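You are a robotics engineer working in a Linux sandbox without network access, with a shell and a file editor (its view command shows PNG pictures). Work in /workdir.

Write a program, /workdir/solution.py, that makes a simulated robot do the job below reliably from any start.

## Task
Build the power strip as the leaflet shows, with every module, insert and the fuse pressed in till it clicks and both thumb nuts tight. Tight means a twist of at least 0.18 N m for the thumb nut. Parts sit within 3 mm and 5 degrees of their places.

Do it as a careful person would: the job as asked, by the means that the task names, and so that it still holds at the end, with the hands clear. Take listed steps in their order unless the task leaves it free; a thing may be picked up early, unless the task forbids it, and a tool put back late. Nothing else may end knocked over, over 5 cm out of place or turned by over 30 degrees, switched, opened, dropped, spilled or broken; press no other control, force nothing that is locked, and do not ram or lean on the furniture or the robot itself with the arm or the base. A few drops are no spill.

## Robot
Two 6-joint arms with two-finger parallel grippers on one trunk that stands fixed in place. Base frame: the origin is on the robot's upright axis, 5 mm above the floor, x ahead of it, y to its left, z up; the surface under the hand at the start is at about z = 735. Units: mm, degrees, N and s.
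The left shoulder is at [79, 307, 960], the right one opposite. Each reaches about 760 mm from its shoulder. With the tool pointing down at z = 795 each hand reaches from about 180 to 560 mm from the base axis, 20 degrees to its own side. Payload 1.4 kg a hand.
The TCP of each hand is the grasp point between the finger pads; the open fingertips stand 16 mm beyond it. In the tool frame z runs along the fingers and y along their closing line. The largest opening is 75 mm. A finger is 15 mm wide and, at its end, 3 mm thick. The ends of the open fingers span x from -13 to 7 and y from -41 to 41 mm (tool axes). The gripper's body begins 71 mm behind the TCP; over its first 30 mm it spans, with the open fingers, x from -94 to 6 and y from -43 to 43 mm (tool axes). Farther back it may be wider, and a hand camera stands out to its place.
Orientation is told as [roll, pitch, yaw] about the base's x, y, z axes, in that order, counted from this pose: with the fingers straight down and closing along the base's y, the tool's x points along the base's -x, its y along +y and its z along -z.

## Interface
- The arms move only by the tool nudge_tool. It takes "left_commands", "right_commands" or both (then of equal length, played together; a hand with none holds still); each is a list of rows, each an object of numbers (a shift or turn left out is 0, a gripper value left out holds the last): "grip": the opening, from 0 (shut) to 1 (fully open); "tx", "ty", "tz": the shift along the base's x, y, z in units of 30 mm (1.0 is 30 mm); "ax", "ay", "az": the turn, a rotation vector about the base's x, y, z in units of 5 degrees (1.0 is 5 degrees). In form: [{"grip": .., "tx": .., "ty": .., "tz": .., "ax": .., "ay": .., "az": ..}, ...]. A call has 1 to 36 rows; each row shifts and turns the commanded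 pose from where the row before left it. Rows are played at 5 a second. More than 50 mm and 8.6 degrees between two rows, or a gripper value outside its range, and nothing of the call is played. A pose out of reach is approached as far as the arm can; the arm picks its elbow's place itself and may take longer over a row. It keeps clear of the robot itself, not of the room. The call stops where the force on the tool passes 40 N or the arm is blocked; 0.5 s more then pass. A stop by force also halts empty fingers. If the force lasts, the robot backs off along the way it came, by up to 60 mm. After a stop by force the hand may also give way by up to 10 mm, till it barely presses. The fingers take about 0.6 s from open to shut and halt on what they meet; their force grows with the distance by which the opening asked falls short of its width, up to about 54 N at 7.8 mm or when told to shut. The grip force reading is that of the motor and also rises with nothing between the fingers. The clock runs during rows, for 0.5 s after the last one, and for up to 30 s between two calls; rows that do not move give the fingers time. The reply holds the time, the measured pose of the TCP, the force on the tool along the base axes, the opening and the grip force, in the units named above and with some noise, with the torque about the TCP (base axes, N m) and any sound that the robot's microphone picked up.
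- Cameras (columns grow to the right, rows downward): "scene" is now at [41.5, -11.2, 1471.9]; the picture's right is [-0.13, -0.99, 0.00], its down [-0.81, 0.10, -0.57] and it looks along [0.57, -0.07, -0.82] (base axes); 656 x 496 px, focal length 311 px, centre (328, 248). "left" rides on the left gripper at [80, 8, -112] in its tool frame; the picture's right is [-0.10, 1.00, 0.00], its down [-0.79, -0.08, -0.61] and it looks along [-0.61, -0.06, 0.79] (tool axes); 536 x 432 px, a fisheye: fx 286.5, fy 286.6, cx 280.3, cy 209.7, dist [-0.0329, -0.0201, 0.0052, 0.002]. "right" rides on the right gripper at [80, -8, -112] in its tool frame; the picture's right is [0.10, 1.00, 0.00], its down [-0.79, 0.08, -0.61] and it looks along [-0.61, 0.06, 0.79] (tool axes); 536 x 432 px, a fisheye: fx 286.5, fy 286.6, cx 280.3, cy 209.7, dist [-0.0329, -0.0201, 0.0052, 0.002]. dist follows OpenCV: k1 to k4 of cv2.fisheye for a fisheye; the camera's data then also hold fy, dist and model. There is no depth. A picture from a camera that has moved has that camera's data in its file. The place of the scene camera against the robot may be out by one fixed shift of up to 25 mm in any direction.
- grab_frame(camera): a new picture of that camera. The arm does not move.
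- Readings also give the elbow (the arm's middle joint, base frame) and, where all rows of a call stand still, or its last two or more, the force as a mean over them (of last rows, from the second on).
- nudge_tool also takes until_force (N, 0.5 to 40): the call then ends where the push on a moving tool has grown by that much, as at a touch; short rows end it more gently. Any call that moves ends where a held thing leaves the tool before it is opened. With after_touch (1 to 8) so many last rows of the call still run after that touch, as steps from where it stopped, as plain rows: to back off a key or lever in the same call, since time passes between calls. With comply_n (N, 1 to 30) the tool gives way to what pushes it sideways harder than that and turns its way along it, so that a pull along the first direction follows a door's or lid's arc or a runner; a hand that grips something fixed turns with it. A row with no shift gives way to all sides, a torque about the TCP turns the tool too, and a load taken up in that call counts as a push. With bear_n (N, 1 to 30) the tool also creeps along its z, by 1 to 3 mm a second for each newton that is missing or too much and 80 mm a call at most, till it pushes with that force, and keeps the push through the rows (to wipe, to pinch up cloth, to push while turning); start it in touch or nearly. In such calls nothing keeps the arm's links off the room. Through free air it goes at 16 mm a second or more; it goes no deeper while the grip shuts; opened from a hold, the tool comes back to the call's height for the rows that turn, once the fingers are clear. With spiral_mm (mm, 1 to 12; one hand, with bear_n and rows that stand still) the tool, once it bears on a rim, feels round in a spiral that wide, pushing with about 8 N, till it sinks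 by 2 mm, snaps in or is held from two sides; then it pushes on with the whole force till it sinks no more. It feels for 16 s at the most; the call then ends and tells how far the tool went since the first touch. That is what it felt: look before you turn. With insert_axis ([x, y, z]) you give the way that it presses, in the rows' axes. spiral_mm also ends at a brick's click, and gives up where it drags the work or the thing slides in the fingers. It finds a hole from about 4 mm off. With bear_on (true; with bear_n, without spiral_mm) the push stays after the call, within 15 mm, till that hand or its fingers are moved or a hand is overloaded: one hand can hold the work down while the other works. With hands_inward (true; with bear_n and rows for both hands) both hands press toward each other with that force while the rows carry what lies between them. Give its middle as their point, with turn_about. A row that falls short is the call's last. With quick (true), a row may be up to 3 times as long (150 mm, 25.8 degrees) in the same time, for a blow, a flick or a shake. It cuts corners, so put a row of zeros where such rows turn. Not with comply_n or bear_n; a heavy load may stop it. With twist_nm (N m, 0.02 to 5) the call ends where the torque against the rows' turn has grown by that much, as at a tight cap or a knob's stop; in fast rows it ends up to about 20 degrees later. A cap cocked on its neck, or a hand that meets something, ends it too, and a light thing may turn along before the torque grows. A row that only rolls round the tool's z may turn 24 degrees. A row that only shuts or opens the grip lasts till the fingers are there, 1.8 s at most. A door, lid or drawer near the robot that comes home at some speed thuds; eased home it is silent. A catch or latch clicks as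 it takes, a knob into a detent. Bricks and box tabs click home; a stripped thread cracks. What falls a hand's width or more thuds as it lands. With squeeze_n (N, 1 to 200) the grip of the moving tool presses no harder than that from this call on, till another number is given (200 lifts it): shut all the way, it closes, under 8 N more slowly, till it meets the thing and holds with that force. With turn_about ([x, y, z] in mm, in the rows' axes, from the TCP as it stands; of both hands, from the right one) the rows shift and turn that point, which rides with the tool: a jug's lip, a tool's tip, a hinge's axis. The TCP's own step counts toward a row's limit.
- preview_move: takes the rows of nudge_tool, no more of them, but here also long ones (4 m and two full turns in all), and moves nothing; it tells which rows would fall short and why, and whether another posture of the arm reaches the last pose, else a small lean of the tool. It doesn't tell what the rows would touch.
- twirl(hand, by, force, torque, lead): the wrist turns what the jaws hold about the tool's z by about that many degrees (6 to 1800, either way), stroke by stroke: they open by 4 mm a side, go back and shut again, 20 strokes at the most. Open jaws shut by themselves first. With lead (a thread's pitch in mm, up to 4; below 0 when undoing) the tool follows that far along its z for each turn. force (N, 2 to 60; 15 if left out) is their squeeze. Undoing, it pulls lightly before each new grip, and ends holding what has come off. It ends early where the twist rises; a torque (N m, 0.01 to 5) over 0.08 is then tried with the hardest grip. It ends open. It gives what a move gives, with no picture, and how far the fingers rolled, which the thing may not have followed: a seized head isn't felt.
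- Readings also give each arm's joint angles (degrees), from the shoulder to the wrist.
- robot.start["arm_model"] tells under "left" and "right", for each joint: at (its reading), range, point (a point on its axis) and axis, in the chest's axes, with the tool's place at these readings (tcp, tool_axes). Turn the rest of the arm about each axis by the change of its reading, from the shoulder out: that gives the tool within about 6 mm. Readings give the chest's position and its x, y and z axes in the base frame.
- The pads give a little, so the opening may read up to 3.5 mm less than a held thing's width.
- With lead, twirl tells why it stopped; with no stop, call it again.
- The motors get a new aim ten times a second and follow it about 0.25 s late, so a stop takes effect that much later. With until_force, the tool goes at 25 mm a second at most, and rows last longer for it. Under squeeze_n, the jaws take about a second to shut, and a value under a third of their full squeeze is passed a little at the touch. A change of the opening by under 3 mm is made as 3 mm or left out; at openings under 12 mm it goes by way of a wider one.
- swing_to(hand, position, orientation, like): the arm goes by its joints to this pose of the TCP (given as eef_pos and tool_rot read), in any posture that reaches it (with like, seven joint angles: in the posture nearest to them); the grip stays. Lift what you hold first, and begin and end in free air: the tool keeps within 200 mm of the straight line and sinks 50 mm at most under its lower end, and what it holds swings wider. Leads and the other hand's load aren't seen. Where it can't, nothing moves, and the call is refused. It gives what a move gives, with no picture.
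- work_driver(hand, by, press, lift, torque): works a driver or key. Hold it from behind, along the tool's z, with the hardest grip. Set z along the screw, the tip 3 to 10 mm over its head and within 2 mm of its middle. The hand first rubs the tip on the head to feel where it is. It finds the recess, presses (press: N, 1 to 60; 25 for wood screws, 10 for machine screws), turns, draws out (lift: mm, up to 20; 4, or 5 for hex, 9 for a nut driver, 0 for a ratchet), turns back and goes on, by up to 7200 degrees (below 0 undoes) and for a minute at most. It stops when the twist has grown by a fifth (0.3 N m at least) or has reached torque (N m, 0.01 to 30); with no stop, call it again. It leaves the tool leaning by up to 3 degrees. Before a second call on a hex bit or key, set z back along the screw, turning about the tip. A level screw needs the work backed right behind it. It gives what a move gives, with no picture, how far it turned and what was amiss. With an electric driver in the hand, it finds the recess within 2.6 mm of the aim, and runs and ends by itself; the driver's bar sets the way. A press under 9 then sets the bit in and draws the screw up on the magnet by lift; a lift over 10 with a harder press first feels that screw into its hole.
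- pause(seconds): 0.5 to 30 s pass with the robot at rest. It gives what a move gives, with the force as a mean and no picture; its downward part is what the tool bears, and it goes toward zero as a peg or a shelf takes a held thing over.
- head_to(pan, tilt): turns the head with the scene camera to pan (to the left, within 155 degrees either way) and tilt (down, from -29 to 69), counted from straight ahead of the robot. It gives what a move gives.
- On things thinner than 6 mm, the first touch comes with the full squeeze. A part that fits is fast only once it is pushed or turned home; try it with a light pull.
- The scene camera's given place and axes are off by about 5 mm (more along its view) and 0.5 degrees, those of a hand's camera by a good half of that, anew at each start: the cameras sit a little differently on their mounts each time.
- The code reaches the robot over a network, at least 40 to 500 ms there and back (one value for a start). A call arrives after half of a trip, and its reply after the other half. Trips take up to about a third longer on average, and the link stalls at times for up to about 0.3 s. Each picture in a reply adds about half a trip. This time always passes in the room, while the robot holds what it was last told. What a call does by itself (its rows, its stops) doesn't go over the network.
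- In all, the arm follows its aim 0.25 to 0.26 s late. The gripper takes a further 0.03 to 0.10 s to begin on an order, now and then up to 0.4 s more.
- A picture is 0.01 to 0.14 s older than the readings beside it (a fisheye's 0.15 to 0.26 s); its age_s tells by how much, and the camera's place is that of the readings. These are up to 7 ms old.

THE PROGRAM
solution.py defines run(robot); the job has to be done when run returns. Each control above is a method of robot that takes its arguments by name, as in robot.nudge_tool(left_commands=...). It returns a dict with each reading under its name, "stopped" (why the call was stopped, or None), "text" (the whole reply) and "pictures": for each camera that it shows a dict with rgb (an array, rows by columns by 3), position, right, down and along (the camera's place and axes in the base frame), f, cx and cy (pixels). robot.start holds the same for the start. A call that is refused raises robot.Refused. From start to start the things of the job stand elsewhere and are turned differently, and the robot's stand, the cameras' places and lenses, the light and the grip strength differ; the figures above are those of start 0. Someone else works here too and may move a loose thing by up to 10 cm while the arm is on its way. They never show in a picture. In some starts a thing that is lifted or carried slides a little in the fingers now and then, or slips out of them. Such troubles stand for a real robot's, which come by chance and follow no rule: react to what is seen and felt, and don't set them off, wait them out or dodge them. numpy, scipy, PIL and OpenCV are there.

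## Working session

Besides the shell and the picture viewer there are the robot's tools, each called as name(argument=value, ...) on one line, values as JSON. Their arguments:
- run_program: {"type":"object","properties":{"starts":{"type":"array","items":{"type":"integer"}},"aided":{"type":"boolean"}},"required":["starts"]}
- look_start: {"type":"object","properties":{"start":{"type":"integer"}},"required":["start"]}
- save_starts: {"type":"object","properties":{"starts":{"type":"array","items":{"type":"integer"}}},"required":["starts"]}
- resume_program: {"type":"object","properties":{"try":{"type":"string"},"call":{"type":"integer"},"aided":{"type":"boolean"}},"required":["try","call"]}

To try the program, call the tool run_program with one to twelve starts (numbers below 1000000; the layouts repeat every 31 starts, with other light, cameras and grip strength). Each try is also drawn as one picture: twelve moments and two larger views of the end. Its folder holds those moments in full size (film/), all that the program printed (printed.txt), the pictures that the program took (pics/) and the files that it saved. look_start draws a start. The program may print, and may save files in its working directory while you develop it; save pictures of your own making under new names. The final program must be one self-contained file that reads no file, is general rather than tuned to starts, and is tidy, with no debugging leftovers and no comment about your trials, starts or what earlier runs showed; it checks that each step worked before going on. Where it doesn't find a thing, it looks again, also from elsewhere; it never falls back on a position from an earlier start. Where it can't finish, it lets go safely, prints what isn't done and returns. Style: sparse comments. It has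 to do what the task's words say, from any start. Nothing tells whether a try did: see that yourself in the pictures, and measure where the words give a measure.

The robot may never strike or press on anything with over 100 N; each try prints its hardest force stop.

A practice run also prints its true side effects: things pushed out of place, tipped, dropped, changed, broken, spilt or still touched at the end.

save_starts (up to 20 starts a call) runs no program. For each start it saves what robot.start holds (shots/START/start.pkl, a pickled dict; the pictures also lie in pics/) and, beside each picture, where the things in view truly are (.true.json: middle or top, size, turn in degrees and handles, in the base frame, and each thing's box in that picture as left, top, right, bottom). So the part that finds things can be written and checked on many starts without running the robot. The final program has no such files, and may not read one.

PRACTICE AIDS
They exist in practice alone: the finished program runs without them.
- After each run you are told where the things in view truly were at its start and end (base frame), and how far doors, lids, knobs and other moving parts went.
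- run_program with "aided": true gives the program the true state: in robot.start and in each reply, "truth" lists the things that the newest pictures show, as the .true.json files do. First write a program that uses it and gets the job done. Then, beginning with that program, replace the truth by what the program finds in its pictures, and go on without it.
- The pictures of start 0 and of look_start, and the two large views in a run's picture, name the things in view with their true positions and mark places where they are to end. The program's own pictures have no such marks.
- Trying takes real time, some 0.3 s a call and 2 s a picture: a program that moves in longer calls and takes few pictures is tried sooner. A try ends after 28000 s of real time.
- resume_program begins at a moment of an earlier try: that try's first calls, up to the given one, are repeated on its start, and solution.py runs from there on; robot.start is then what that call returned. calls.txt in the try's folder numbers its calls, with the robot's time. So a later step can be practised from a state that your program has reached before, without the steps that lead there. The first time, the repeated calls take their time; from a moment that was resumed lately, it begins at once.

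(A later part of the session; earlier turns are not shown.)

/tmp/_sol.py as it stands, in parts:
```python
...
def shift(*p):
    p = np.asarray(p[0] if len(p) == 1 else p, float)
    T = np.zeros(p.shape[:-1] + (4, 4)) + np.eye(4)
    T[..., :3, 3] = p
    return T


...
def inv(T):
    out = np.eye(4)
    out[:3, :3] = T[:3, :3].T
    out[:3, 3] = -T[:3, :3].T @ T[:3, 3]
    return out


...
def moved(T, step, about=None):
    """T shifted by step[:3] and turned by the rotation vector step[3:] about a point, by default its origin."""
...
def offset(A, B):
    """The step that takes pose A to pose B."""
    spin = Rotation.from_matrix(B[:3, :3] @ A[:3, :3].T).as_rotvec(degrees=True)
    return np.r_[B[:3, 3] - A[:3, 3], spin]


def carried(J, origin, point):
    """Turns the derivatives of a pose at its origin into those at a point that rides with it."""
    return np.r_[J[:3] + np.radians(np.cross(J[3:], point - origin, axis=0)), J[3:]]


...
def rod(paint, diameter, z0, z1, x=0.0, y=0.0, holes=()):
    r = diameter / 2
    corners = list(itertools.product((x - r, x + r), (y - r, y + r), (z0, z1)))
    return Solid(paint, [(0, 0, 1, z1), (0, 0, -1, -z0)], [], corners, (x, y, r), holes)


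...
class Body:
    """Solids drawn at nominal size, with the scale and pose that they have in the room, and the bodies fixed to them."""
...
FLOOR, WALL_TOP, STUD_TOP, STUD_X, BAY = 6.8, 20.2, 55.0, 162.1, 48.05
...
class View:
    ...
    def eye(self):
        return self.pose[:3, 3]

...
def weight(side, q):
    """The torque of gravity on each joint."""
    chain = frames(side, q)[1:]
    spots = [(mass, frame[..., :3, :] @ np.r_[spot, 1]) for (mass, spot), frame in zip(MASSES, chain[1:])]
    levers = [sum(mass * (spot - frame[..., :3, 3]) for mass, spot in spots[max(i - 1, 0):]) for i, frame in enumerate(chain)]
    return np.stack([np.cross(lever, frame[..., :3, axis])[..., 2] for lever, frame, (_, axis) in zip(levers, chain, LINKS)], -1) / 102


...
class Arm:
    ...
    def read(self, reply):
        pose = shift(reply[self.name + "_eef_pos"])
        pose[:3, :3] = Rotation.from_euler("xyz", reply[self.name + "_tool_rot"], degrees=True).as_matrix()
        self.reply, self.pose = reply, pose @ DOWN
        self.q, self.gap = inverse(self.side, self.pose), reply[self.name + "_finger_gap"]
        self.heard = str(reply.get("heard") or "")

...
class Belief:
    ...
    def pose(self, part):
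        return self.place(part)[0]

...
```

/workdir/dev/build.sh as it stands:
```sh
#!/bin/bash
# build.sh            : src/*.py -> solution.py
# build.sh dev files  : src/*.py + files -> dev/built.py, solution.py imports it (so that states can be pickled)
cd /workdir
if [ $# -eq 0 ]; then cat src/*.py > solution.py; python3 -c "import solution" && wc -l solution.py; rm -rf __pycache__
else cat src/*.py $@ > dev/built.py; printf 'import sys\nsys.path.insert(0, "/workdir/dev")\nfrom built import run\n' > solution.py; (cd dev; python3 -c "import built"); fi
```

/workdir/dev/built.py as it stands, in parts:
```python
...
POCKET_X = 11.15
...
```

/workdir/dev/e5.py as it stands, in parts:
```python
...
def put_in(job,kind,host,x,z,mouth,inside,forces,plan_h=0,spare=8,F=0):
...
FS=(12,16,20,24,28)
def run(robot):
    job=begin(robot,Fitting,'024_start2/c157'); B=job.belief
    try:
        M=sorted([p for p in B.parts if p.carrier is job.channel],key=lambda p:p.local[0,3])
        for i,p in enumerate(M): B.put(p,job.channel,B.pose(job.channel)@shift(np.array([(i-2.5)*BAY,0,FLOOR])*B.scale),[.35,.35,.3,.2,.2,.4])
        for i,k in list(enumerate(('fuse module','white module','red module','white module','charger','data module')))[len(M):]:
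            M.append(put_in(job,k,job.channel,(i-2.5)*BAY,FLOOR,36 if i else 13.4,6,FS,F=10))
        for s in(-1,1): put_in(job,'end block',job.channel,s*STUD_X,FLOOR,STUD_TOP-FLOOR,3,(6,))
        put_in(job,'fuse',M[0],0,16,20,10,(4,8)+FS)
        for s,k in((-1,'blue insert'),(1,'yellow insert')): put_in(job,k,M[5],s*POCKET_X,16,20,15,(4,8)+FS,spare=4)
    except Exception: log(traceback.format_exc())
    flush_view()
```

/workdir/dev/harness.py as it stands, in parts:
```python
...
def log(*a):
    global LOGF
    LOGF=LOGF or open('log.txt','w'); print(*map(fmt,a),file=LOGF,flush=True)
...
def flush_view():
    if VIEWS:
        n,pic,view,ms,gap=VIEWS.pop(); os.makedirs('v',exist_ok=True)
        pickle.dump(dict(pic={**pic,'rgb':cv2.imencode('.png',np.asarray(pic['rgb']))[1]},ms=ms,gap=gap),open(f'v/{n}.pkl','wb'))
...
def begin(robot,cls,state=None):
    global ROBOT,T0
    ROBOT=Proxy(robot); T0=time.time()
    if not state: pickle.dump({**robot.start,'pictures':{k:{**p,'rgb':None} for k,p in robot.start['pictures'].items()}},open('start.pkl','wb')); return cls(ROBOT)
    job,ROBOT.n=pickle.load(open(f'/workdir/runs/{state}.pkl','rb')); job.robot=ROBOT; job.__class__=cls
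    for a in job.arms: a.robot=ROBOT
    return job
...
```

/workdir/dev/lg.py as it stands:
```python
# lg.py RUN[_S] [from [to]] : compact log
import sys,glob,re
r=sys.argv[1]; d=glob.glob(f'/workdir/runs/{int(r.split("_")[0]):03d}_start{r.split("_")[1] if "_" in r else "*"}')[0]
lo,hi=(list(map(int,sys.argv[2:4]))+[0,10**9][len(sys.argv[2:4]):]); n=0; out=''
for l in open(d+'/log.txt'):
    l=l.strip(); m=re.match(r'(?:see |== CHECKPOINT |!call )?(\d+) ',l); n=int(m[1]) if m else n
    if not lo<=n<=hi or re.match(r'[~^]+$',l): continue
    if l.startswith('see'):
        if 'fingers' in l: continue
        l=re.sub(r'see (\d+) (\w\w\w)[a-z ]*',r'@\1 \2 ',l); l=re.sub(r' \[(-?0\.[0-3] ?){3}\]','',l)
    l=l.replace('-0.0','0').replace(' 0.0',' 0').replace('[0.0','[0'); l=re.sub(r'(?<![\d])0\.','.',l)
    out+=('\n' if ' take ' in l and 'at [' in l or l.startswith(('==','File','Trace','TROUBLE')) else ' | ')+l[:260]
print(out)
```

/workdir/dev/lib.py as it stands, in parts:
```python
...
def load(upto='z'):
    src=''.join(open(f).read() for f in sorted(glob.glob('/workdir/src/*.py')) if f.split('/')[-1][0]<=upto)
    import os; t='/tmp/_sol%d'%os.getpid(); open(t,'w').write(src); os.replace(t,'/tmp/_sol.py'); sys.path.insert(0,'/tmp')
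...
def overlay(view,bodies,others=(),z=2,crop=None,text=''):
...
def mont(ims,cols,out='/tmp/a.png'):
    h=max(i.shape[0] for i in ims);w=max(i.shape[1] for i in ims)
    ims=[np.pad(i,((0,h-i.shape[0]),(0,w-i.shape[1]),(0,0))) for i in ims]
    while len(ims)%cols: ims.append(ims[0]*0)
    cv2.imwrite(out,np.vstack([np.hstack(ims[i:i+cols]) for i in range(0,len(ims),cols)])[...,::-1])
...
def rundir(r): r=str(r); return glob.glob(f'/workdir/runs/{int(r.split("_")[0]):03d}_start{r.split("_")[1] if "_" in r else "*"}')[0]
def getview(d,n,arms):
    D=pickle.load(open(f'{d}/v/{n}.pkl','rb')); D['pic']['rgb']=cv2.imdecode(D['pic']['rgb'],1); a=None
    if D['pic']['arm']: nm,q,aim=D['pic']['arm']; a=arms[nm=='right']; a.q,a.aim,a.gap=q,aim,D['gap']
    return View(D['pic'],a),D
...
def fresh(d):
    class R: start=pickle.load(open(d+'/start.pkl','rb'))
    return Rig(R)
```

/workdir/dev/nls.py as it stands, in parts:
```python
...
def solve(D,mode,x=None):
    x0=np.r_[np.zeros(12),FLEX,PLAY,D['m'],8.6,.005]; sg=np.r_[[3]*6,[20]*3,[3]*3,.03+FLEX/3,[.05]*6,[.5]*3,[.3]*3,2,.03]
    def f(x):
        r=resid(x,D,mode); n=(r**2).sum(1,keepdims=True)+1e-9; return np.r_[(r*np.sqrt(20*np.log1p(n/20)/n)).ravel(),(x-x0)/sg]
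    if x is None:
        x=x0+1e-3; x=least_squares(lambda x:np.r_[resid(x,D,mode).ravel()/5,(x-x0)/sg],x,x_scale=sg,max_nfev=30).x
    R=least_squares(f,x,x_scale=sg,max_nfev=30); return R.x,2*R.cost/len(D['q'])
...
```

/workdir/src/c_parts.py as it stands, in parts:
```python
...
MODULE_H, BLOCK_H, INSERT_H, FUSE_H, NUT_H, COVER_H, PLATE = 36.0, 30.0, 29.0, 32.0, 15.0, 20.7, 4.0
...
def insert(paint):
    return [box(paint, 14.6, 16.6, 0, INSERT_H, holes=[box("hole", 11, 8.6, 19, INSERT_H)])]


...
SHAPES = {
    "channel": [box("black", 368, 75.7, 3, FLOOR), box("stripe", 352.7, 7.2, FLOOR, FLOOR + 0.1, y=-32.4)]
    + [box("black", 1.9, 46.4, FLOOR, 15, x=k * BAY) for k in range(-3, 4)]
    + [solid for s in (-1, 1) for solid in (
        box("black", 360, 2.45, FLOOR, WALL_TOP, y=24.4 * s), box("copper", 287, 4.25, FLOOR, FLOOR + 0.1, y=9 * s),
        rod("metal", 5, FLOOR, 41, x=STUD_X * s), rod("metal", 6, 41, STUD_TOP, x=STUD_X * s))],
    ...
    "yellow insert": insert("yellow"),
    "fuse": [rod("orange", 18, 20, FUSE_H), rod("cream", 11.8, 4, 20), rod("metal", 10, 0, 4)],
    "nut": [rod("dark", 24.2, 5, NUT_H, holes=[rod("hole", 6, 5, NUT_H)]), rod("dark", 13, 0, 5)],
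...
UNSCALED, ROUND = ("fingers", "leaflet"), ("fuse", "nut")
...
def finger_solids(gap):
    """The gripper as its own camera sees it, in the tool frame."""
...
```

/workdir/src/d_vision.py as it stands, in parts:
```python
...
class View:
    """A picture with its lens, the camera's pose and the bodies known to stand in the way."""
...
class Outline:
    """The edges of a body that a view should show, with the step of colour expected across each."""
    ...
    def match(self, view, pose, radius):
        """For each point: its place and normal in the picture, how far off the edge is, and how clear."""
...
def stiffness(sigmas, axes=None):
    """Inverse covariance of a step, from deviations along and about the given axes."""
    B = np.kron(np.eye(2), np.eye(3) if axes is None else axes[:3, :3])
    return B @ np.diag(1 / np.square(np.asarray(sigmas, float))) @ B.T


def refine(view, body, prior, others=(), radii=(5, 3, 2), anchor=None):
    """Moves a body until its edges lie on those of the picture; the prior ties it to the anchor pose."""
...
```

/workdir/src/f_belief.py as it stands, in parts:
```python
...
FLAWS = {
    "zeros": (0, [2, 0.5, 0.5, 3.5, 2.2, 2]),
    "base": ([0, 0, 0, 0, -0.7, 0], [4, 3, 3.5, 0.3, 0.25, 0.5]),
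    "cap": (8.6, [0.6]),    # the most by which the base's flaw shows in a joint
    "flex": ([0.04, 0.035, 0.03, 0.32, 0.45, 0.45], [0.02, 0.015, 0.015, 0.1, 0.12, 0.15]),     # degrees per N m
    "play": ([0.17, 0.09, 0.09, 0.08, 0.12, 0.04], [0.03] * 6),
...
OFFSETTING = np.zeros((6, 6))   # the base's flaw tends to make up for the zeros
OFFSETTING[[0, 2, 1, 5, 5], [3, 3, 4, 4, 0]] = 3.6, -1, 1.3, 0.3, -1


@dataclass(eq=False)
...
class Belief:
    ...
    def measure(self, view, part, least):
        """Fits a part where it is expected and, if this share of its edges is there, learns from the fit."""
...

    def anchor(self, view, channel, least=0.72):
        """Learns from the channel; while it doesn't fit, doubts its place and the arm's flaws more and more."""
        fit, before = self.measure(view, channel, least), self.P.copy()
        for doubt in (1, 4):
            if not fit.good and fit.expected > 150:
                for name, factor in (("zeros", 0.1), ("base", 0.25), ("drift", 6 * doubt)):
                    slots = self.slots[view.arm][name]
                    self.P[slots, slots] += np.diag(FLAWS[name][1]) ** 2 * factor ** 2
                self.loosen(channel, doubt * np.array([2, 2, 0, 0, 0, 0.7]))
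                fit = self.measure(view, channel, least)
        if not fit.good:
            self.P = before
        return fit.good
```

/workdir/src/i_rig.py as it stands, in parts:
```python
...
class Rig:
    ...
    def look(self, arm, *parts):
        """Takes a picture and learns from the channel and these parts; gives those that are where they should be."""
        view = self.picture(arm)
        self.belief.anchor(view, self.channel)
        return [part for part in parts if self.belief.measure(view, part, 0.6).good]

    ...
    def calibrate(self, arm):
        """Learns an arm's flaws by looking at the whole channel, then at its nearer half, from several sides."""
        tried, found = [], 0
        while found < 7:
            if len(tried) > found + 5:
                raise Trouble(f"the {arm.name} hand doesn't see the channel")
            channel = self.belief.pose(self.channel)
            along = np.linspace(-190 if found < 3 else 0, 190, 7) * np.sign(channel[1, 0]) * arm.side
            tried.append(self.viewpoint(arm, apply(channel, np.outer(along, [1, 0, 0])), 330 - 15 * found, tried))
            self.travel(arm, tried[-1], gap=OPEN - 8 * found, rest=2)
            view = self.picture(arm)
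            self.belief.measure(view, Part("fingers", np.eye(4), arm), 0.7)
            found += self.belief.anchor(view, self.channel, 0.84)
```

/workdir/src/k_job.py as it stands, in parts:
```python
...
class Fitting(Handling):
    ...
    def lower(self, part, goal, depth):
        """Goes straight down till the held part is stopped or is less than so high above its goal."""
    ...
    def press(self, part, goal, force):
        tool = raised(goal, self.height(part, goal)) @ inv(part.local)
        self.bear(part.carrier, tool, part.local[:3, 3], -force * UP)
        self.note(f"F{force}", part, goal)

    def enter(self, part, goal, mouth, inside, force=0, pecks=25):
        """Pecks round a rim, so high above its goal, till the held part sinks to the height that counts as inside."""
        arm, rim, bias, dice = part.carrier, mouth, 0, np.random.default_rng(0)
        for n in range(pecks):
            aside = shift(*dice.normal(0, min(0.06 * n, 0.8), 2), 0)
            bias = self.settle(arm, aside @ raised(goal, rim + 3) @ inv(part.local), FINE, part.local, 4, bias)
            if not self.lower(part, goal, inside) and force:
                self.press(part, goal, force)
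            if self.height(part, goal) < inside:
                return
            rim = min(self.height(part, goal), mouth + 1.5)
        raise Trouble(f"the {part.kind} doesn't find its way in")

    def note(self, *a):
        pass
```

View /tmp/a.png

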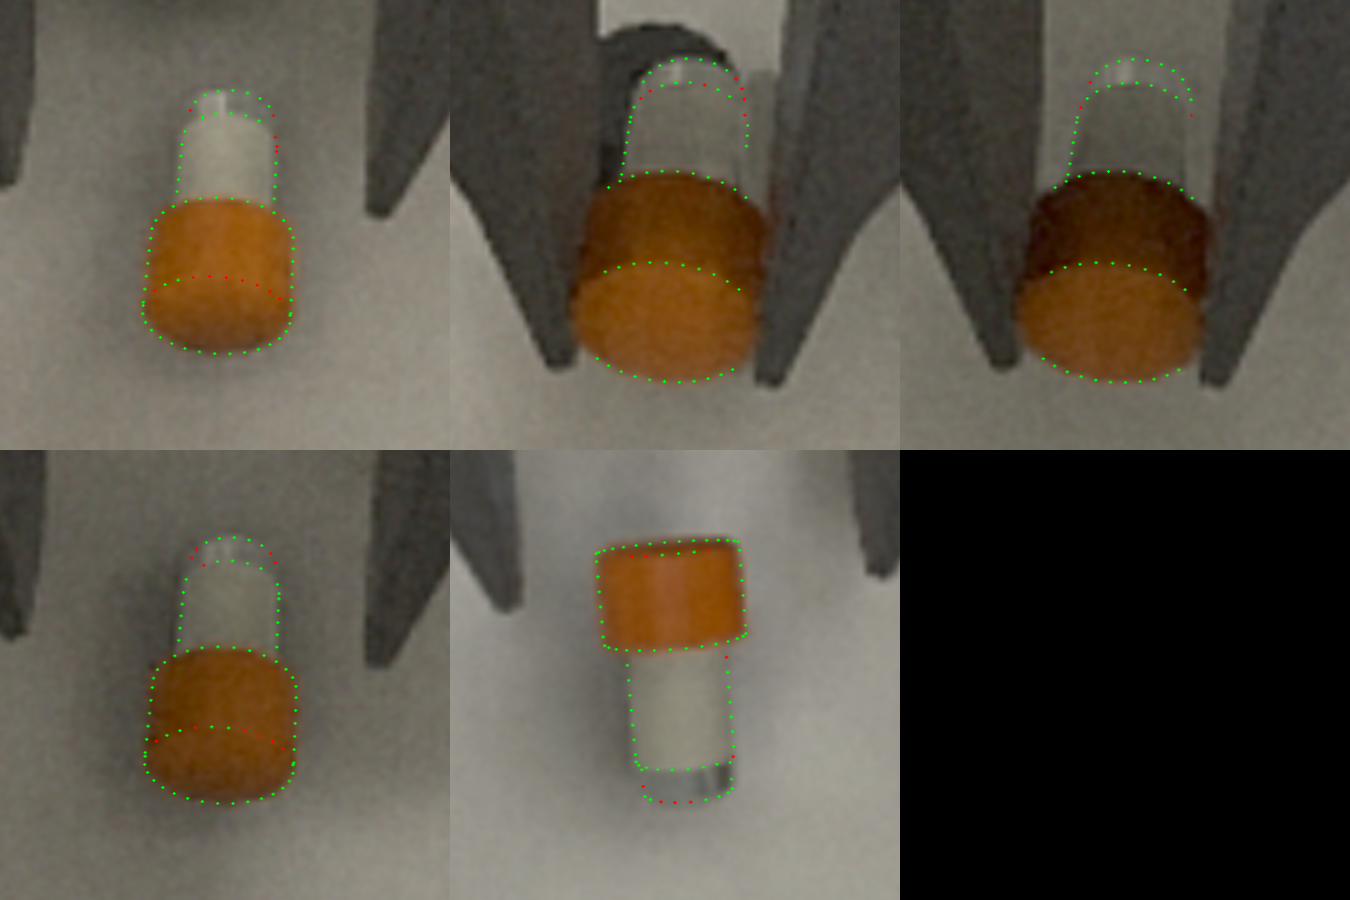

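```bash
cd /workdir && export OMP_NUM_THREADS=1 && python3 - <<'E'
s=open('src/c_parts.py').read()
s=s.replace('''[rod("orange", 18, 20, FUSE_H), rod("cream", 11.8, 4, 20), rod("metal", 10, 0, 4)]''','''[rod("orange", 17.5, 20.3, 31.4), rod("cream", 12, 5.1, 20.3), rod("metal", 11.4, 0.4, 5.1)]''')
open('src/c_parts.py','w').write(s)
E
cat > dev/sv.py <<'E'
# sv.py RUN[_startS] call[r|f|F|z|Z] ... : overlays of logged views (r raw crop, f full frame, F full raw, z zoom, Z raw zoom)
import sys; sys.path.insert(0,'/workdir/dev')
from lib import *
d=rundir(sys.argv[1]); ims=[]
for i in sys.argv[2:]:
    D=pickle.load(open(f'{d}/v/{int(i.rstrip("rfFzZ"))}.pkl','rb')); D['pic']['rgb']=cv2.imdecode(D['pic']['rgb'],1); v=View(D['pic']); bs=[]
    if D['ms']:
        k,P,S,v.pose,tool,others=D['ms'][-1]; v.screens=[Body(finger_solids(D['gap']),tool)] if D['gap'] is not None else []
        bs=[Body(SHAPES[k],P,1 if k in UNSCALED else S) for k,P in [(k,P)]+others if k in SHAPES]
    c=i[-1]; z,crop=(1.2,None) if c in 'fF' else (3,(215,110,355,250)) if c in 'zZ' else (1.5,(130,50,430,330))
    ims.append(overlay(v,[] if c in 'rFZ' else bs,z=z,crop=crop,text=i))
mont(ims,min(2 if ims[0].shape[1]>600 else 3,len(ims)))
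E
python3 dev/sv.py 25 314f 311f
```

```text
(no output)
```

View /tmp/a.png

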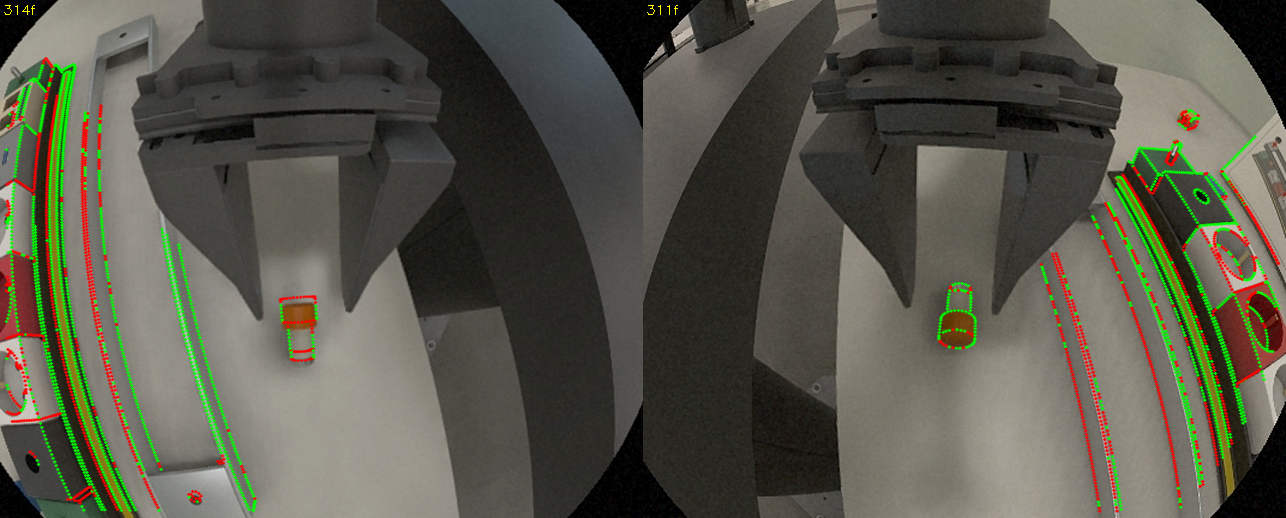

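```bash
cd /workdir && export OMP_NUM_THREADS=1 && cat > /tmp/f.py <<'E'
import sys; sys.path.insert(0,'/workdir/dev')
from pfit import *
R=fresh(rundir(24)); d=rundir(25)
# joint least squares: per-view pose of the whole + per-part offsets (channel frame)
ns=[235,238,245,247,249,266,268,275,277,279,296,298,303,305,311,314]
O=[]
for n in ns:
    v,D=getview(d,n,R.arms); k,P,S,v.pose,tool,others=D['ms'][-1]; v.screens=[Body(finger_solids(D['gap']),tool)]
    al=[(k,P)]+others; C=[p for k,p in al if k=='channel'][0]
    on=[(k,inv(C)@p) for k,p in al if k!='channel' and abs((inv(C)@p)[1,3])<3 and abs((inv(C)@p)[2,3]-FLOOR*S)<2]
    oth=[Body(SHAPES[k],p,1 if k in UNSCALED else S) for k,p in al if k!='channel' and not(abs((inv(C)@p)[1,3])<3 and abs((inv(C)@p)[2,3]-FLOOR*S)<2)]
    O.append(dict(v=v,C=C,on={int(round(p[0,3]/S/BAY+3.5)):(k,p) for k,p in on},oth=oth))
X=[shift(np.array([x,0,FLOOR])*S) for x in (-STUD_X,*((np.arange(6)-2.5)*BAY),STUD_X)]; X0=[x.copy() for x in X]
for it in range(5):
    N=48+6*len(O); H=np.eye(N)*.1; g=np.zeros(N); sh=[]
    for j,o in enumerate(O):
        B={i:Body(SHAPES[k],o['C']@X[i],S) for i,(k,p) in o['on'].items()}; B[-1]=Body(SHAPES['channel'],o['C'],S); c=e=0
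        for i,b in B.items():
            pr=stiffness([1,1,1,1,1,1]); f=refine(o['v'],b,pr,[x for x in B.values() if x is not b]+o['oth'],(3,2))
            ol=Outline(o['v'],b,[x for x in B.values() if x is not b]+o['oth'])
            if f.info is None: continue
            _,_,gap,cl=ol.match(o['v'],b.pose,2); c+=ol.weight@(cl*(abs(gap)<.9)); e+=ol.weight.sum()
            J=np.zeros((6,N)); J[:,48+6*j:54+6*j]=carried(np.eye(6),o['C'][:3,3],b.pose[:3,3])
            if i>=0: J[:,6*i:6*i+6]=np.kron(np.eye(2),o['C'][:3,:3])
            H+=J.T@f.info@J; g+=J.T@(f.info+pr)@offset(b.pose,f.pose)
        sh.append(c/e)
    x=np.linalg.solve(H,g); print(np.round(sh,2))
    for i in range(8): X[i]=moved(X[i],x[6*i:6*i+6])
    for j,o in enumerate(O): o['C']=moved(o['C'],x[48+6*j:54+6*j])
for i in range(8): print(offset(X0[i],X[i]),np.sqrt(np.diag(np.linalg.inv(H)))[6*i:6*i+6])
print(S)
E
python3 /tmp/f.py
```

```text
[0.82 0.72 0.75 0.94 0.97 0.86 0.75 0.81 0.9  0.92 0.85 0.61 0.75 0.75 0.74 0.73]
[0.86 0.88 0.87 0.95 0.96 0.89 0.79 0.83 0.88 0.86 0.86 0.74 0.79 0.83 0.83 0.81]
[0.86 0.92 0.93 0.95 0.96 0.91 0.79 0.84 0.88 0.86 0.86 0.74 0.79 0.82 0.83 0.81]
[0.85 0.91 0.91 0.95 0.96 0.91 0.81 0.85 0.88 0.86 0.85 0.74 0.79 0.82 0.83 0.81]
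[0.86 0.91 0.93 0.95 0.96 0.9  0.8  0.84 0.88 0.86 0.86 0.75 0.8  0.83 0.83 0.81]
[-0.49 -0.31 -0.68 -0.3   0.76  0.04] [0.71 0.39 0.39 0.7  1.14 0.76]
[-0.19  0.15 -0.88  0.06 -0.29  0.25] [0.52 0.42 0.33 0.64 0.45 0.37]
[ 1.11  0.16  0.73 -0.1  -0.85  0.33] [0.57 0.45 0.41 0.75 0.62 0.48]
[-0.65 -2.95  1.03 -1.26  0.54  2.29] [0.58 0.63 0.47 0.63 0.7  0.76]
[ 0.45 -0.44  0.13 -0.   -0.54  0.01] [0.36 0.37 0.34 0.47 0.39 0.33]
[-1.36 -0.25 -0.24 -0.34  1.11 -0.25] [0.4  0.34 0.29 0.47 0.4  0.28]
[-0.23 -0.4   0.31 -0.07  1.05  0.32] [0.32 0.29 0.26 0.43 0.39 0.25]
[-1.17  0.02 -0.7   0.07 -0.06 -0.05] [0.63 0.49 0.47 0.85 1.19 0.68]
1.0797426898350146
```

```bash
cd /workdir && grep -A1 released runs/024_start2/log.txt runs/025_start2/log.txt | cut -d: -f2- | cut -c1-120; ls runs/025_start2 runs/025_start2/pics | head -40; cat runs/025_start2/pics/$(ls runs/025_start2/pics | grep true | tail -1) | head -c 2500
```

```text
   68 released [-1.8 -0.2 -1.6 0.1 0.6 0.0] 
runs/024_start2/log.txt-[440.0 64.0 759.0] -92.0 0 [740.0 779.0]
--
   99 released [-1.1 0.4 -0.4 0.5 0.4 0.1] 
runs/024_start2/log.txt-[438.0 13.0 760.0] 88.0 0 [741.0 780.0]
--
   128 released [-0.4 -0.2 -1.3 -0.6 0.8 -0.0] 
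runs/024_start2/log.txt-[436.0 -39.0 759.0] -92.0 0 [740.0 779.0]
--
   157 released [-0.3 -0.3 -0.1 -0.6 0.1 -0.0] 
runs/024_start2/log.txt-[435.0 -91.0 759.0] 88.0 0 [740.0 779.0]
--
   203 released [-1.6 -0.2 -0.4 -0.5 0.1 -0.1] 
runs/025_start2/log.txt-[433.0 -143.0 760.0] 88.0 1 [740.0 780.0]
--
   235 released [1.4 0.8 0.8 1.9 0.2 0.3] 
runs/025_start2/log.txt-[431.0 -195.0 760.0] -92.0 1 [740.0 780.0]
--
   266 released [0.1 0.2 -0.1 0.0 0.1 -0.1] 
runs/025_start2/log.txt-[441.0 110.0 756.0] 87.0 0 [740.0 772.0]
--
   296 released [0.5 -0.3 -1.1 -0.0 0.4 0.0] 
runs/025_start2/log.txt-[430.0 -239.0 756.0] 88.0 0 [740.0 772.0]
runs/025_start2:
c203.pkl
c235.pkl
c266.pkl
c296.pkl
calls.txt
film
film.png
log.txt
moves.pkl
pics
printed.txt
solution.py
v

runs/025_start2/pics:
188_right.json
188_right.png
192_left.json
192_left.png
199_left.json
199_left.png
201_left.json
201_left.png
204_left.json
204_left.png
238_left.json
238_left.png
241_left.json
241_left.png
246_left.json
246_left.png
248_left.json
248_left.png
250_left.json
250_left.png
273_left.json
273_left.png
276_right.json
276_right.pngcat: runs/025_start2/pics/: Is a directory
```

```bash
cd /workdir && export OMP_NUM_THREADS=1 && python3 - <<'E'
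s=open('src/f_belief.py').read()
i=s.index('    def anchor(')
s=s[:i]+'''    def insist(self, view, part, least, doubts):
        """Measures a part; while it doesn't fit, adds more and more of these doubts, and asks more of the fit."""
        fit, before = self.measure(view, part, least), self.P.copy()
        for factor in (1, 4):
            if not fit.good and fit.expected > (150 if part.kind == "channel" else 15):
                for slots, sigmas in doubts:
                    self.P[slots, slots] += np.diag(sigmas) ** 2 * factor ** 2
                fit = self.measure(view, part, least + 0.08)
        if not fit.good:
            self.P = before
        return fit

    def anchor(self, view, channel, least=0.66):
        """Learns from the channel, even if it has been shoved or the arm is far off."""
        doubts = [(self.slots[view.arm][name], factor * np.array(FLAWS[name][1]))
                  for name, factor in (("zeros", 0.05), ("base", 0.12), ("drift", 6))]
        return self.insist(view, channel, least, [*doubts, (channel.slots, [2, 2, 0, 0, 0, 0.7])])

    def verify(self, view, part):
        """Learns from a part, even if it has slid a little."""
        return self.insist(view, part, 0.62, [(part.slots, SLIDE if isinstance(part.carrier, Arm) else [3, 3, 0, 0, 0, 4])])


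'''
s=s.replace('''OFFSETTING[[0, 2, 1, 5, 5], [3, 3, 4, 4, 0]] = 3.6, -1, 1.3, 0.3, -1
''','''OFFSETTING[[0, 2, 1, 5, 5], [3, 3, 4, 4, 0]] = 3.6, -1, 1.3, 0.3, -1
SLIDE = np.array([2, 0.1, 2, 0.3, 4, 0.3])     # the ways in which a part can move between the fingers
''')
open('src/f_belief.py','w').write(s)
s=open('src/i_rig.py').read()
s=s.replace("self.belief.measure(view, part, 0.6).good]","self.belief.verify(view, part).good]").replace("self.belief.anchor(view, self.channel, 0.84)","self.belief.anchor(view, self.channel, 0.8).good")
open('src/i_rig.py','w').write(s)
s=open('src/k_job.py').read()
s=s.replace('''            if not self.lower(part, goal, inside) and force:
                self.press(part, goal, force)
            if self.height(part, goal) < inside:
                return
            rim = min(self.height(part, goal), mouth + 1.5)
''','''            self.lower(part, goal, inside)
            height, before = self.height(part, goal), np.inf
            while force and inside < height < before - 3:
                self.press(part, goal, force)
                height, before = self.height(part, goal), height
            if height <= inside:
                return
            rim = min(height, mouth + 1.5)
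''')
open('src/k_job.py','w').write(s)
s=open('dev/e5.py').read()
i=s.index('def run(')
s=s[:i]+'''def run(robot):
    job=begin(robot,Fitting,'025_start2/c296'); B=job.belief
    try:
        M=sorted([p for p in B.parts if p.carrier is job.channel and p.kind!='end block'],key=lambda p:p.local[0,3])
        put_in(job,'fuse',M[0],0,16,20,10,(4,8)+FS)
        for s,k in((-1,'blue insert'),(1,'yellow insert')): put_in(job,k,M[5],s*POCKET_X,16,20,15,(4,8)+FS,spare=4)
    except Exception: log(traceback.format_exc())
    flush_view()
'''
open('dev/e5.py','w').write(s)
E
dev/build.sh dev/harness.py dev/e5.py
```

```text
(no output)
```

resume_program(try="025_start2", call=296, aided=true)

```text
start 2: the program ran to its end; ended at 677 s after 71 calls; force stops 0; side effects: none; picture: runs/026_start2/film.png
truly, at the start (base frame, mm): module channel middle [435.0, -65.0, 763.0], turned -92.0 degrees; end block middle [237.0, -70.0, 750.0], turned -121.0 degrees; end block middle [520.0, -215.0, 750.0], turned 8.0 degrees; strip cover middle [334.0, -71.0, 745.0], turned -92.0 degrees; fuse module middle [379.0, -460.0, 753.0], turned 89.0 degrees; mains module middle [416.0, 206.0, 753.0], turned 113.0 degrees; mains module middle [381.0, -365.0, 753.0], turned -127.0 degrees; mains module middle [574.0, -387.0, 753.0], turned -44.0 degrees; charger module middle [498.0, 366.0, 753.0], turned 141.0 degrees; data module middle [389.0, 335.0, 753.0], turned -58.0 degrees; data insert middle [520.0, 107.0, 741.0], turned -79.0 degrees; data insert middle [601.0, 238.0, 741.0], turned 22.0 degrees; fuse carrier middle [239.0, -279.0, 742.0], turned 123.0 degrees; thumb nut middle [513.0, -74.0, 741.0], turned 145.0 degrees; thumb nut middle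 [250.0, -221.0, 741.0], turned -104.0 degrees; fuse block middle [287.0, -398.0, 744.0], turned -93.0 degrees
truly, at the end (base frame, mm): module channel middle [435.0, -65.0, 763.0], turned -92.0 degrees; end block middle [430.0, -239.0, 756.0], turned 88.0 degrees; end block middle [441.0, 110.0, 756.0], turned 88.0 degrees; strip cover middle [334.0, -71.0, 745.0], turned -92.0 degrees; fuse module middle [439.0, 64.0, 759.0], turned -92.0 degrees; mains module middle [438.0, 13.0, 760.0], turned 88.0 degrees; mains module middle [436.0, -39.0, 759.0], turned -92.0 degrees; mains module middle [434.0, -91.0, 759.0], turned 88.0 degrees; charger module middle [433.0, -143.0, 760.0], turned 88.0 degrees; data module middle [431.0, -195.0, 760.0], turned -92.0 degrees; data insert middle [520.0, 107.0, 741.0], turned -79.0 degrees; data insert middle [601.0, 238.0, 741.0], turned 22.0 degrees; fuse carrier middle [439.0, 65.0, 774.0], turned 160.0 degrees; thumb nut middle [513.0, -74.0, 741.0], turned 145.0 degrees; thumb nut middle [250.0, -221.0, 741.0], turned -104.0 degrees; fuse block middle [287.0, -398.0, 744.0], turned -93.0 degrees
```

```bash
cd /workdir && python3 dev/lg.py 26
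```

```text
296 take fuse right at [242.6 -264.0 738.0] w 18.9 lean -3.0 -> -3.0 [254.3 46.0 737.8] stage 14.5 | @298 cha .73 220 [-.4 .1 -.4] | @298 fus .88 56 [-1.5 .5 .4] | 302 settle (2) [.3 .8 .6 .1 .1 .5] | @305 cha .71 253 [.5 .2 .2] | @305 fus .87 48 [-.1 .7 .1] | 305 take (9) gap 18.0 inhand [.2 0 .1 0 .5 0] | @307 cha .67 552 [1.2 -.8 .4] | @307 fus .94 42 | 308 settle (0) [.6 -2.0 -1.8 -.4 .2 .2] | @313 cha .73 578 | @313 fus .89 58 [0 .4 .3]
313 take fuse left at [254.9 44.2 737.8] w 18.9 lean -27.0 -> 54.0 [439.8 63.9 756.4] final 8.7 | @316 cha .69 736 [.6 -.3 -.4] | @316 fus .29 17 BAD | @316 fus .91 58 [-1.8 -3.8 -.8] | 318 settle (0) [-.5 -.1 .3 .1 .1 -.3] | @321 cha .65 814 BAD | @321 cha .83 1040 [-.8 -2.5 -.4] | @321 fus .72 42 | 321 take (8) gap 17.7 inhand [.5 -.1 .6 0 .1 .1] | @323 cha .80 1868 [.1 .3 .9] | @323 fus .77 116 | @323 fus .65 39 | @325 cha .76 2088 | @325 fus .61 92 BAD | @325 fus .66 98 BAD | @325 fus .67 99 BAD | @325 fus .72 45 | 329 settle (4) [.2 1.4 -1.0 0 0 -.4] | 330 sink [.8 0 16.3] | 331 sink [1.6 -.6 13.6] | 335 settle (4) [2.6 -.8 4.4 -.4 -.7 .1] | 336 sink [4.5 .2 20.7] | 340 settle (4) [-.9 .9 -2.5 .1 .4 .3] | 341 sink [2.3 -.1 17.0] | 343 settle (2) [.1 -.2 .8 -.2 0 -.1] | 344 sink [2.9 -.4 14.7] | 345 sink [3.1 -.2 12.7] | 349 settle (4) [1.6 -1.4 1.9 0 -.7 .2] | 350 sink [3.2 -.9 13.6] | 354 settle (4) [1.7 -.7 3.7 -.3 -.5 0] | 355 sink [2.8 -.2 13.5] | 356 sink [2.9 -.1 7.2] | 357 F4 [3.5 -.3 8.0] | 358 F8 [3.3 0 8.1] | 359 F12 [2.7 2.5 7.2] | 360 F16 [2.3 .1 6.6] | 361 F20 [2.2 0 6.2] | !call 362 nudge_tool {'heard': 'snap'} | 362 F24 [-.3 .6 -1.0] snap | 363 relaxed [.7 -1.4 -.3 .2 -.1 .5] | @367 cha .74 1818 | @367 fus .22 23 BAD | @367 fus .67 72 BAD | @367 fus .67 71 BAD | @367 fus .92 36 [.4 -.2 -.2] | 367 released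 [.3 -.9 -.8 -.2 -.7 .5] | [439.0 65.0 774.0] 160.0 1 [757.0 792.0]
== CHECKPOINT 367 fuse 173s cpu 14
Traceback (most recent call last):
File "/workdir/dev/built.py", line 1540, in run | for s,k in((-1,'blue insert'),(1,'yellow insert')): put_in(job,k,M[5],s*POCKET_X,16,20,15,(4,8)+FS,spare=4)
File "/workdir/dev/built.py", line 1524, in put_in | part,twin=job.fetch(kind,raised(seat(),plan_h),max(forces)); arm=part.carrier; goal=lambda:seat()@twin; refs=[p for p in(host,part) if p is not job.channel]
File "/workdir/dev/built.py", line 1381, in fetch | raise Trouble(f"there is no way to grasp the {kind}") | built.Trouble: there is no way to grasp the blue insert | 
```

```bash
cd /workdir && export OMP_NUM_THREADS=1 && cat > dev/mv.py <<'E'
import sys; sys.path.insert(0,'/workdir/dev')
from lib import *
M=pickle.load(open(rundir(sys.argv[1])+'/moves.pkl','rb'))
for n,side,fn,q0,q,aim,F,T,gap in M:
    if int(sys.argv[2])<=n<=int(sys.argv[3]): print(n,fn[:6],np.round(q,1),'lag',np.round(aim-q,2),np.round(F).astype(int),*([T,gap] if len(sys.argv)>4 else []))
E
python3 dev/mv.py 26 324 345; python3 dev/sv.py 26 321f 323f 325f 367f
```

```text
324 glide [-31.5  25.1 131.6 -27.5  -1.3  -1.4] lag [ 0.16  0.49  0.52 -0.75  0.17  0.29] [0 0 1]
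326 settle [-31.7  25.9 131.7 -28.7  -1.9  -1.5] lag [-0.1   0.68  0.67 -1.03 -0.01 -0.31] [ 1 -2  0]
327 settle [-31.8  26.  132.3 -29.7  -1.7  -1.4] lag [-0.03  0.48  0.29 -0.34  0.11 -0.35] [0 1 0]
328 settle [-31.6  25.8 132.1 -29.2  -1.4  -1.6] lag [-0.17  0.61  0.35 -0.6  -0.06 -0.23] [0 0 0]
329 settle [-31.4  25.9 132.1 -29.3  -0.9  -1. ] lag [-0.44  0.5   0.3  -0.44 -0.63 -0.71] [0 1 1]
330 sink [-31.5  27.6 132.1 -31.3  -1.   -1.4] lag [-0.27  0.45  0.41 -0.31 -0.48 -0.36] [0 0 2]
331 sink [-31.8  28.4 132.5 -32.9  -1.7  -1.5] lag [-0.02  1.37  0.18 -0.51  0.16 -0.28] [-3  2  4]
332 settle [-31.8  27.2 132.  -31.5  -1.6  -1.7] lag [-0.17  0.82  0.48  0.02 -0.18 -0.21] [-1  1  4]
333 settle [-31.8  27.1 132.3 -31.5  -1.8  -1.5] lag [-0.12  0.98  0.3   0.2   0.05 -0.33] [-3  2  5]
334 settle [-31.7  27.1 132.2 -31.1  -1.5  -1.4] lag [-0.16  1.14  0.32  0.02 -0.18 -0.42] [-2  2  4]
335 settle [-31.7  27.  132.2 -31.3  -1.6  -1.5] lag [-0.2   1.31  0.28  0.36 -0.07 -0.36] [-2  1  2]
336 sink [-31.8  27.5 132.5 -32.8  -1.8  -1.6] lag [-0.1   2.53  0.13 -0.01  0.1  -0.27] [-6  5 10]
337 settle [-31.8  26.1 132.1 -29.   -1.3  -1.5] lag [-0.15  0.96  0.18 -0.18 -0.3  -0.34] [0 0 1]
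338 settle [-31.7  26.3 131.8 -28.9  -1.6  -1.4] lag [-0.2   0.7   0.43 -0.35 -0.13 -0.37] [-1  0  2]
339 settle [-31.8  26.2 132.3 -29.6  -1.7  -1.4] lag [-0.08  0.69 -0.02  0.23  0.05 -0.42] [1 0 1]
340 settle [-31.7  26.3 131.9 -29.1  -1.6  -1.7] lag [-0.14  0.55  0.24 -0.16  0.04 -0.19] [ 2 -1  0]
341 sink [-31.8  27.7 131.9 -31.1  -1.8  -1.7] lag [-0.07  0.76  0.49  0.08  0.19 -0.11] [2 0 2]
342 settle [-31.7  26.8 131.8 -30.   -1.4  -1.3] lag [-0.12  0.69  0.4  -0.11 -0.06 -0.43] [0 1 2]
343 settle [-31.6  26.6 132.  -30.1  -1.3  -1.5] lag [-0.18  0.84  0.25 -0.06 -0.19 -0.33] [0 1 2]
344 sink [-31.7  28.3 132.  -32.1  -1.5  -1.5] lag [-0.07  0.86  0.46  0.1   0.   -0.28] [1 0 2]
345 sink [-31.8  28.8 132.5 -33.6  -1.6  -1.5] lag [-0.05  1.97  0.08 -0.14  0.13 -0.28] [-5  3  6]
```

View /tmp/a.png

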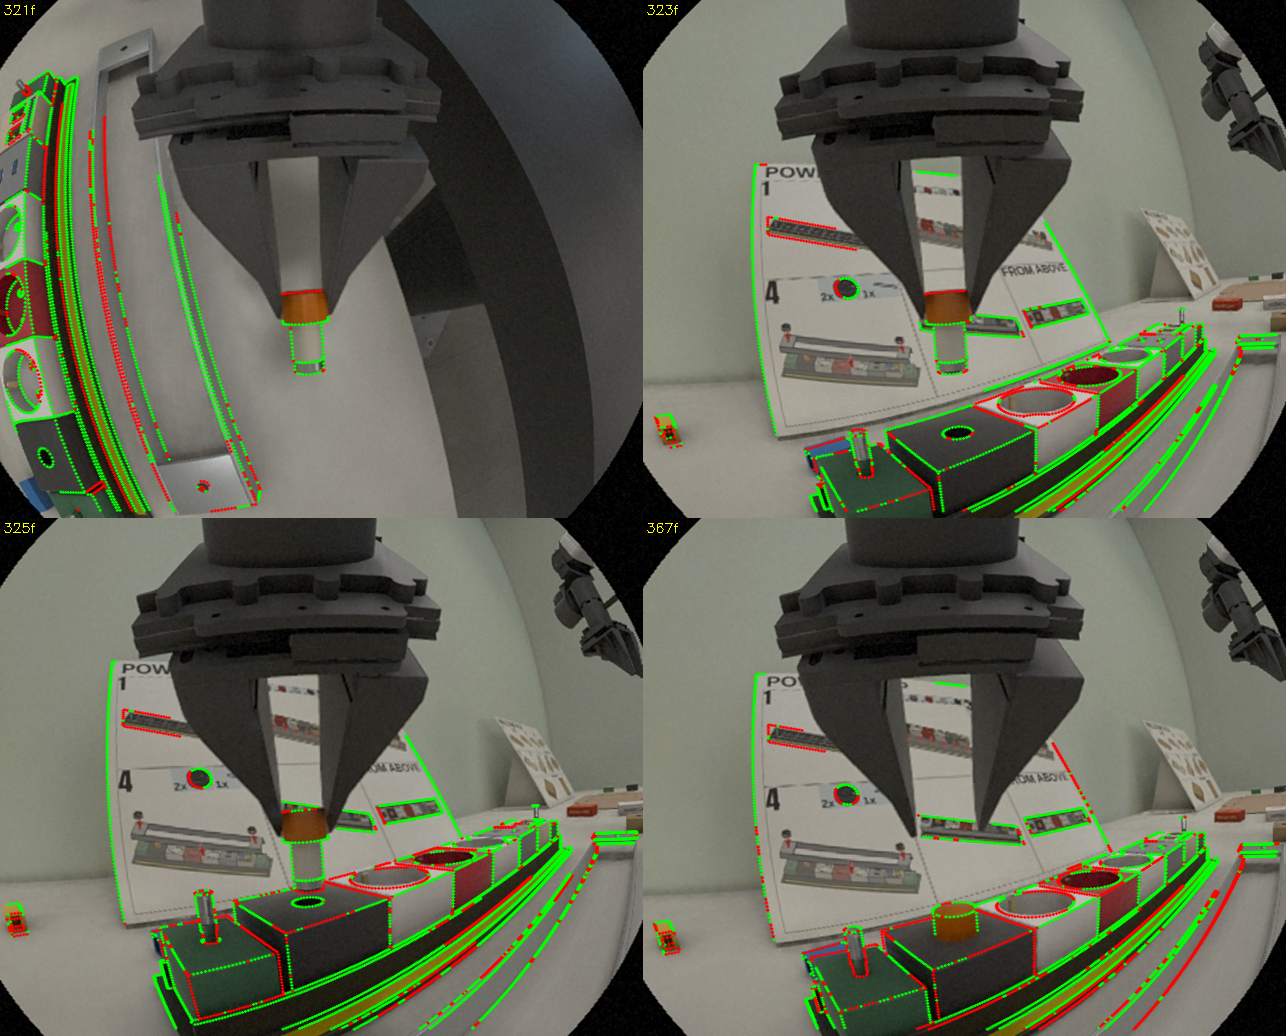

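```bash
cd /workdir && export OMP_NUM_THREADS=1 && cat >> dev/lib.py <<'E'
def logview(run,n,arms=None):
    D=pickle.load(open(f'{rundir(run)}/v/{n}.pkl','rb')); D['pic']['rgb']=cv2.imdecode(D['pic']['rgb'],1); v=View(D['pic']); bs=[]
    if D['ms']:
        k,P,S,v.pose,tool,others=D['ms'][-1]; v.screens=[Body(finger_solids(D['gap']),tool)] if D['gap'] is not None else []; v.tool=tool
        for k,P in [(k,P)]+others:
            if k in SHAPES: bs.append(Body(SHAPES[k],P,1 if k in UNSCALED else S)); bs[-1].kind=k
    return v,bs
E
python3 - <<'E'
import sys; sys.path.insert(0,'dev')
from lib import *
v,bs=logview(26,323)
mont([overlay(v,bs,z=5,crop=(100,5,400,135)),overlay(v,[],z=5,crop=(100,5,400,135))],1)
E
```

```text
(no output)
```

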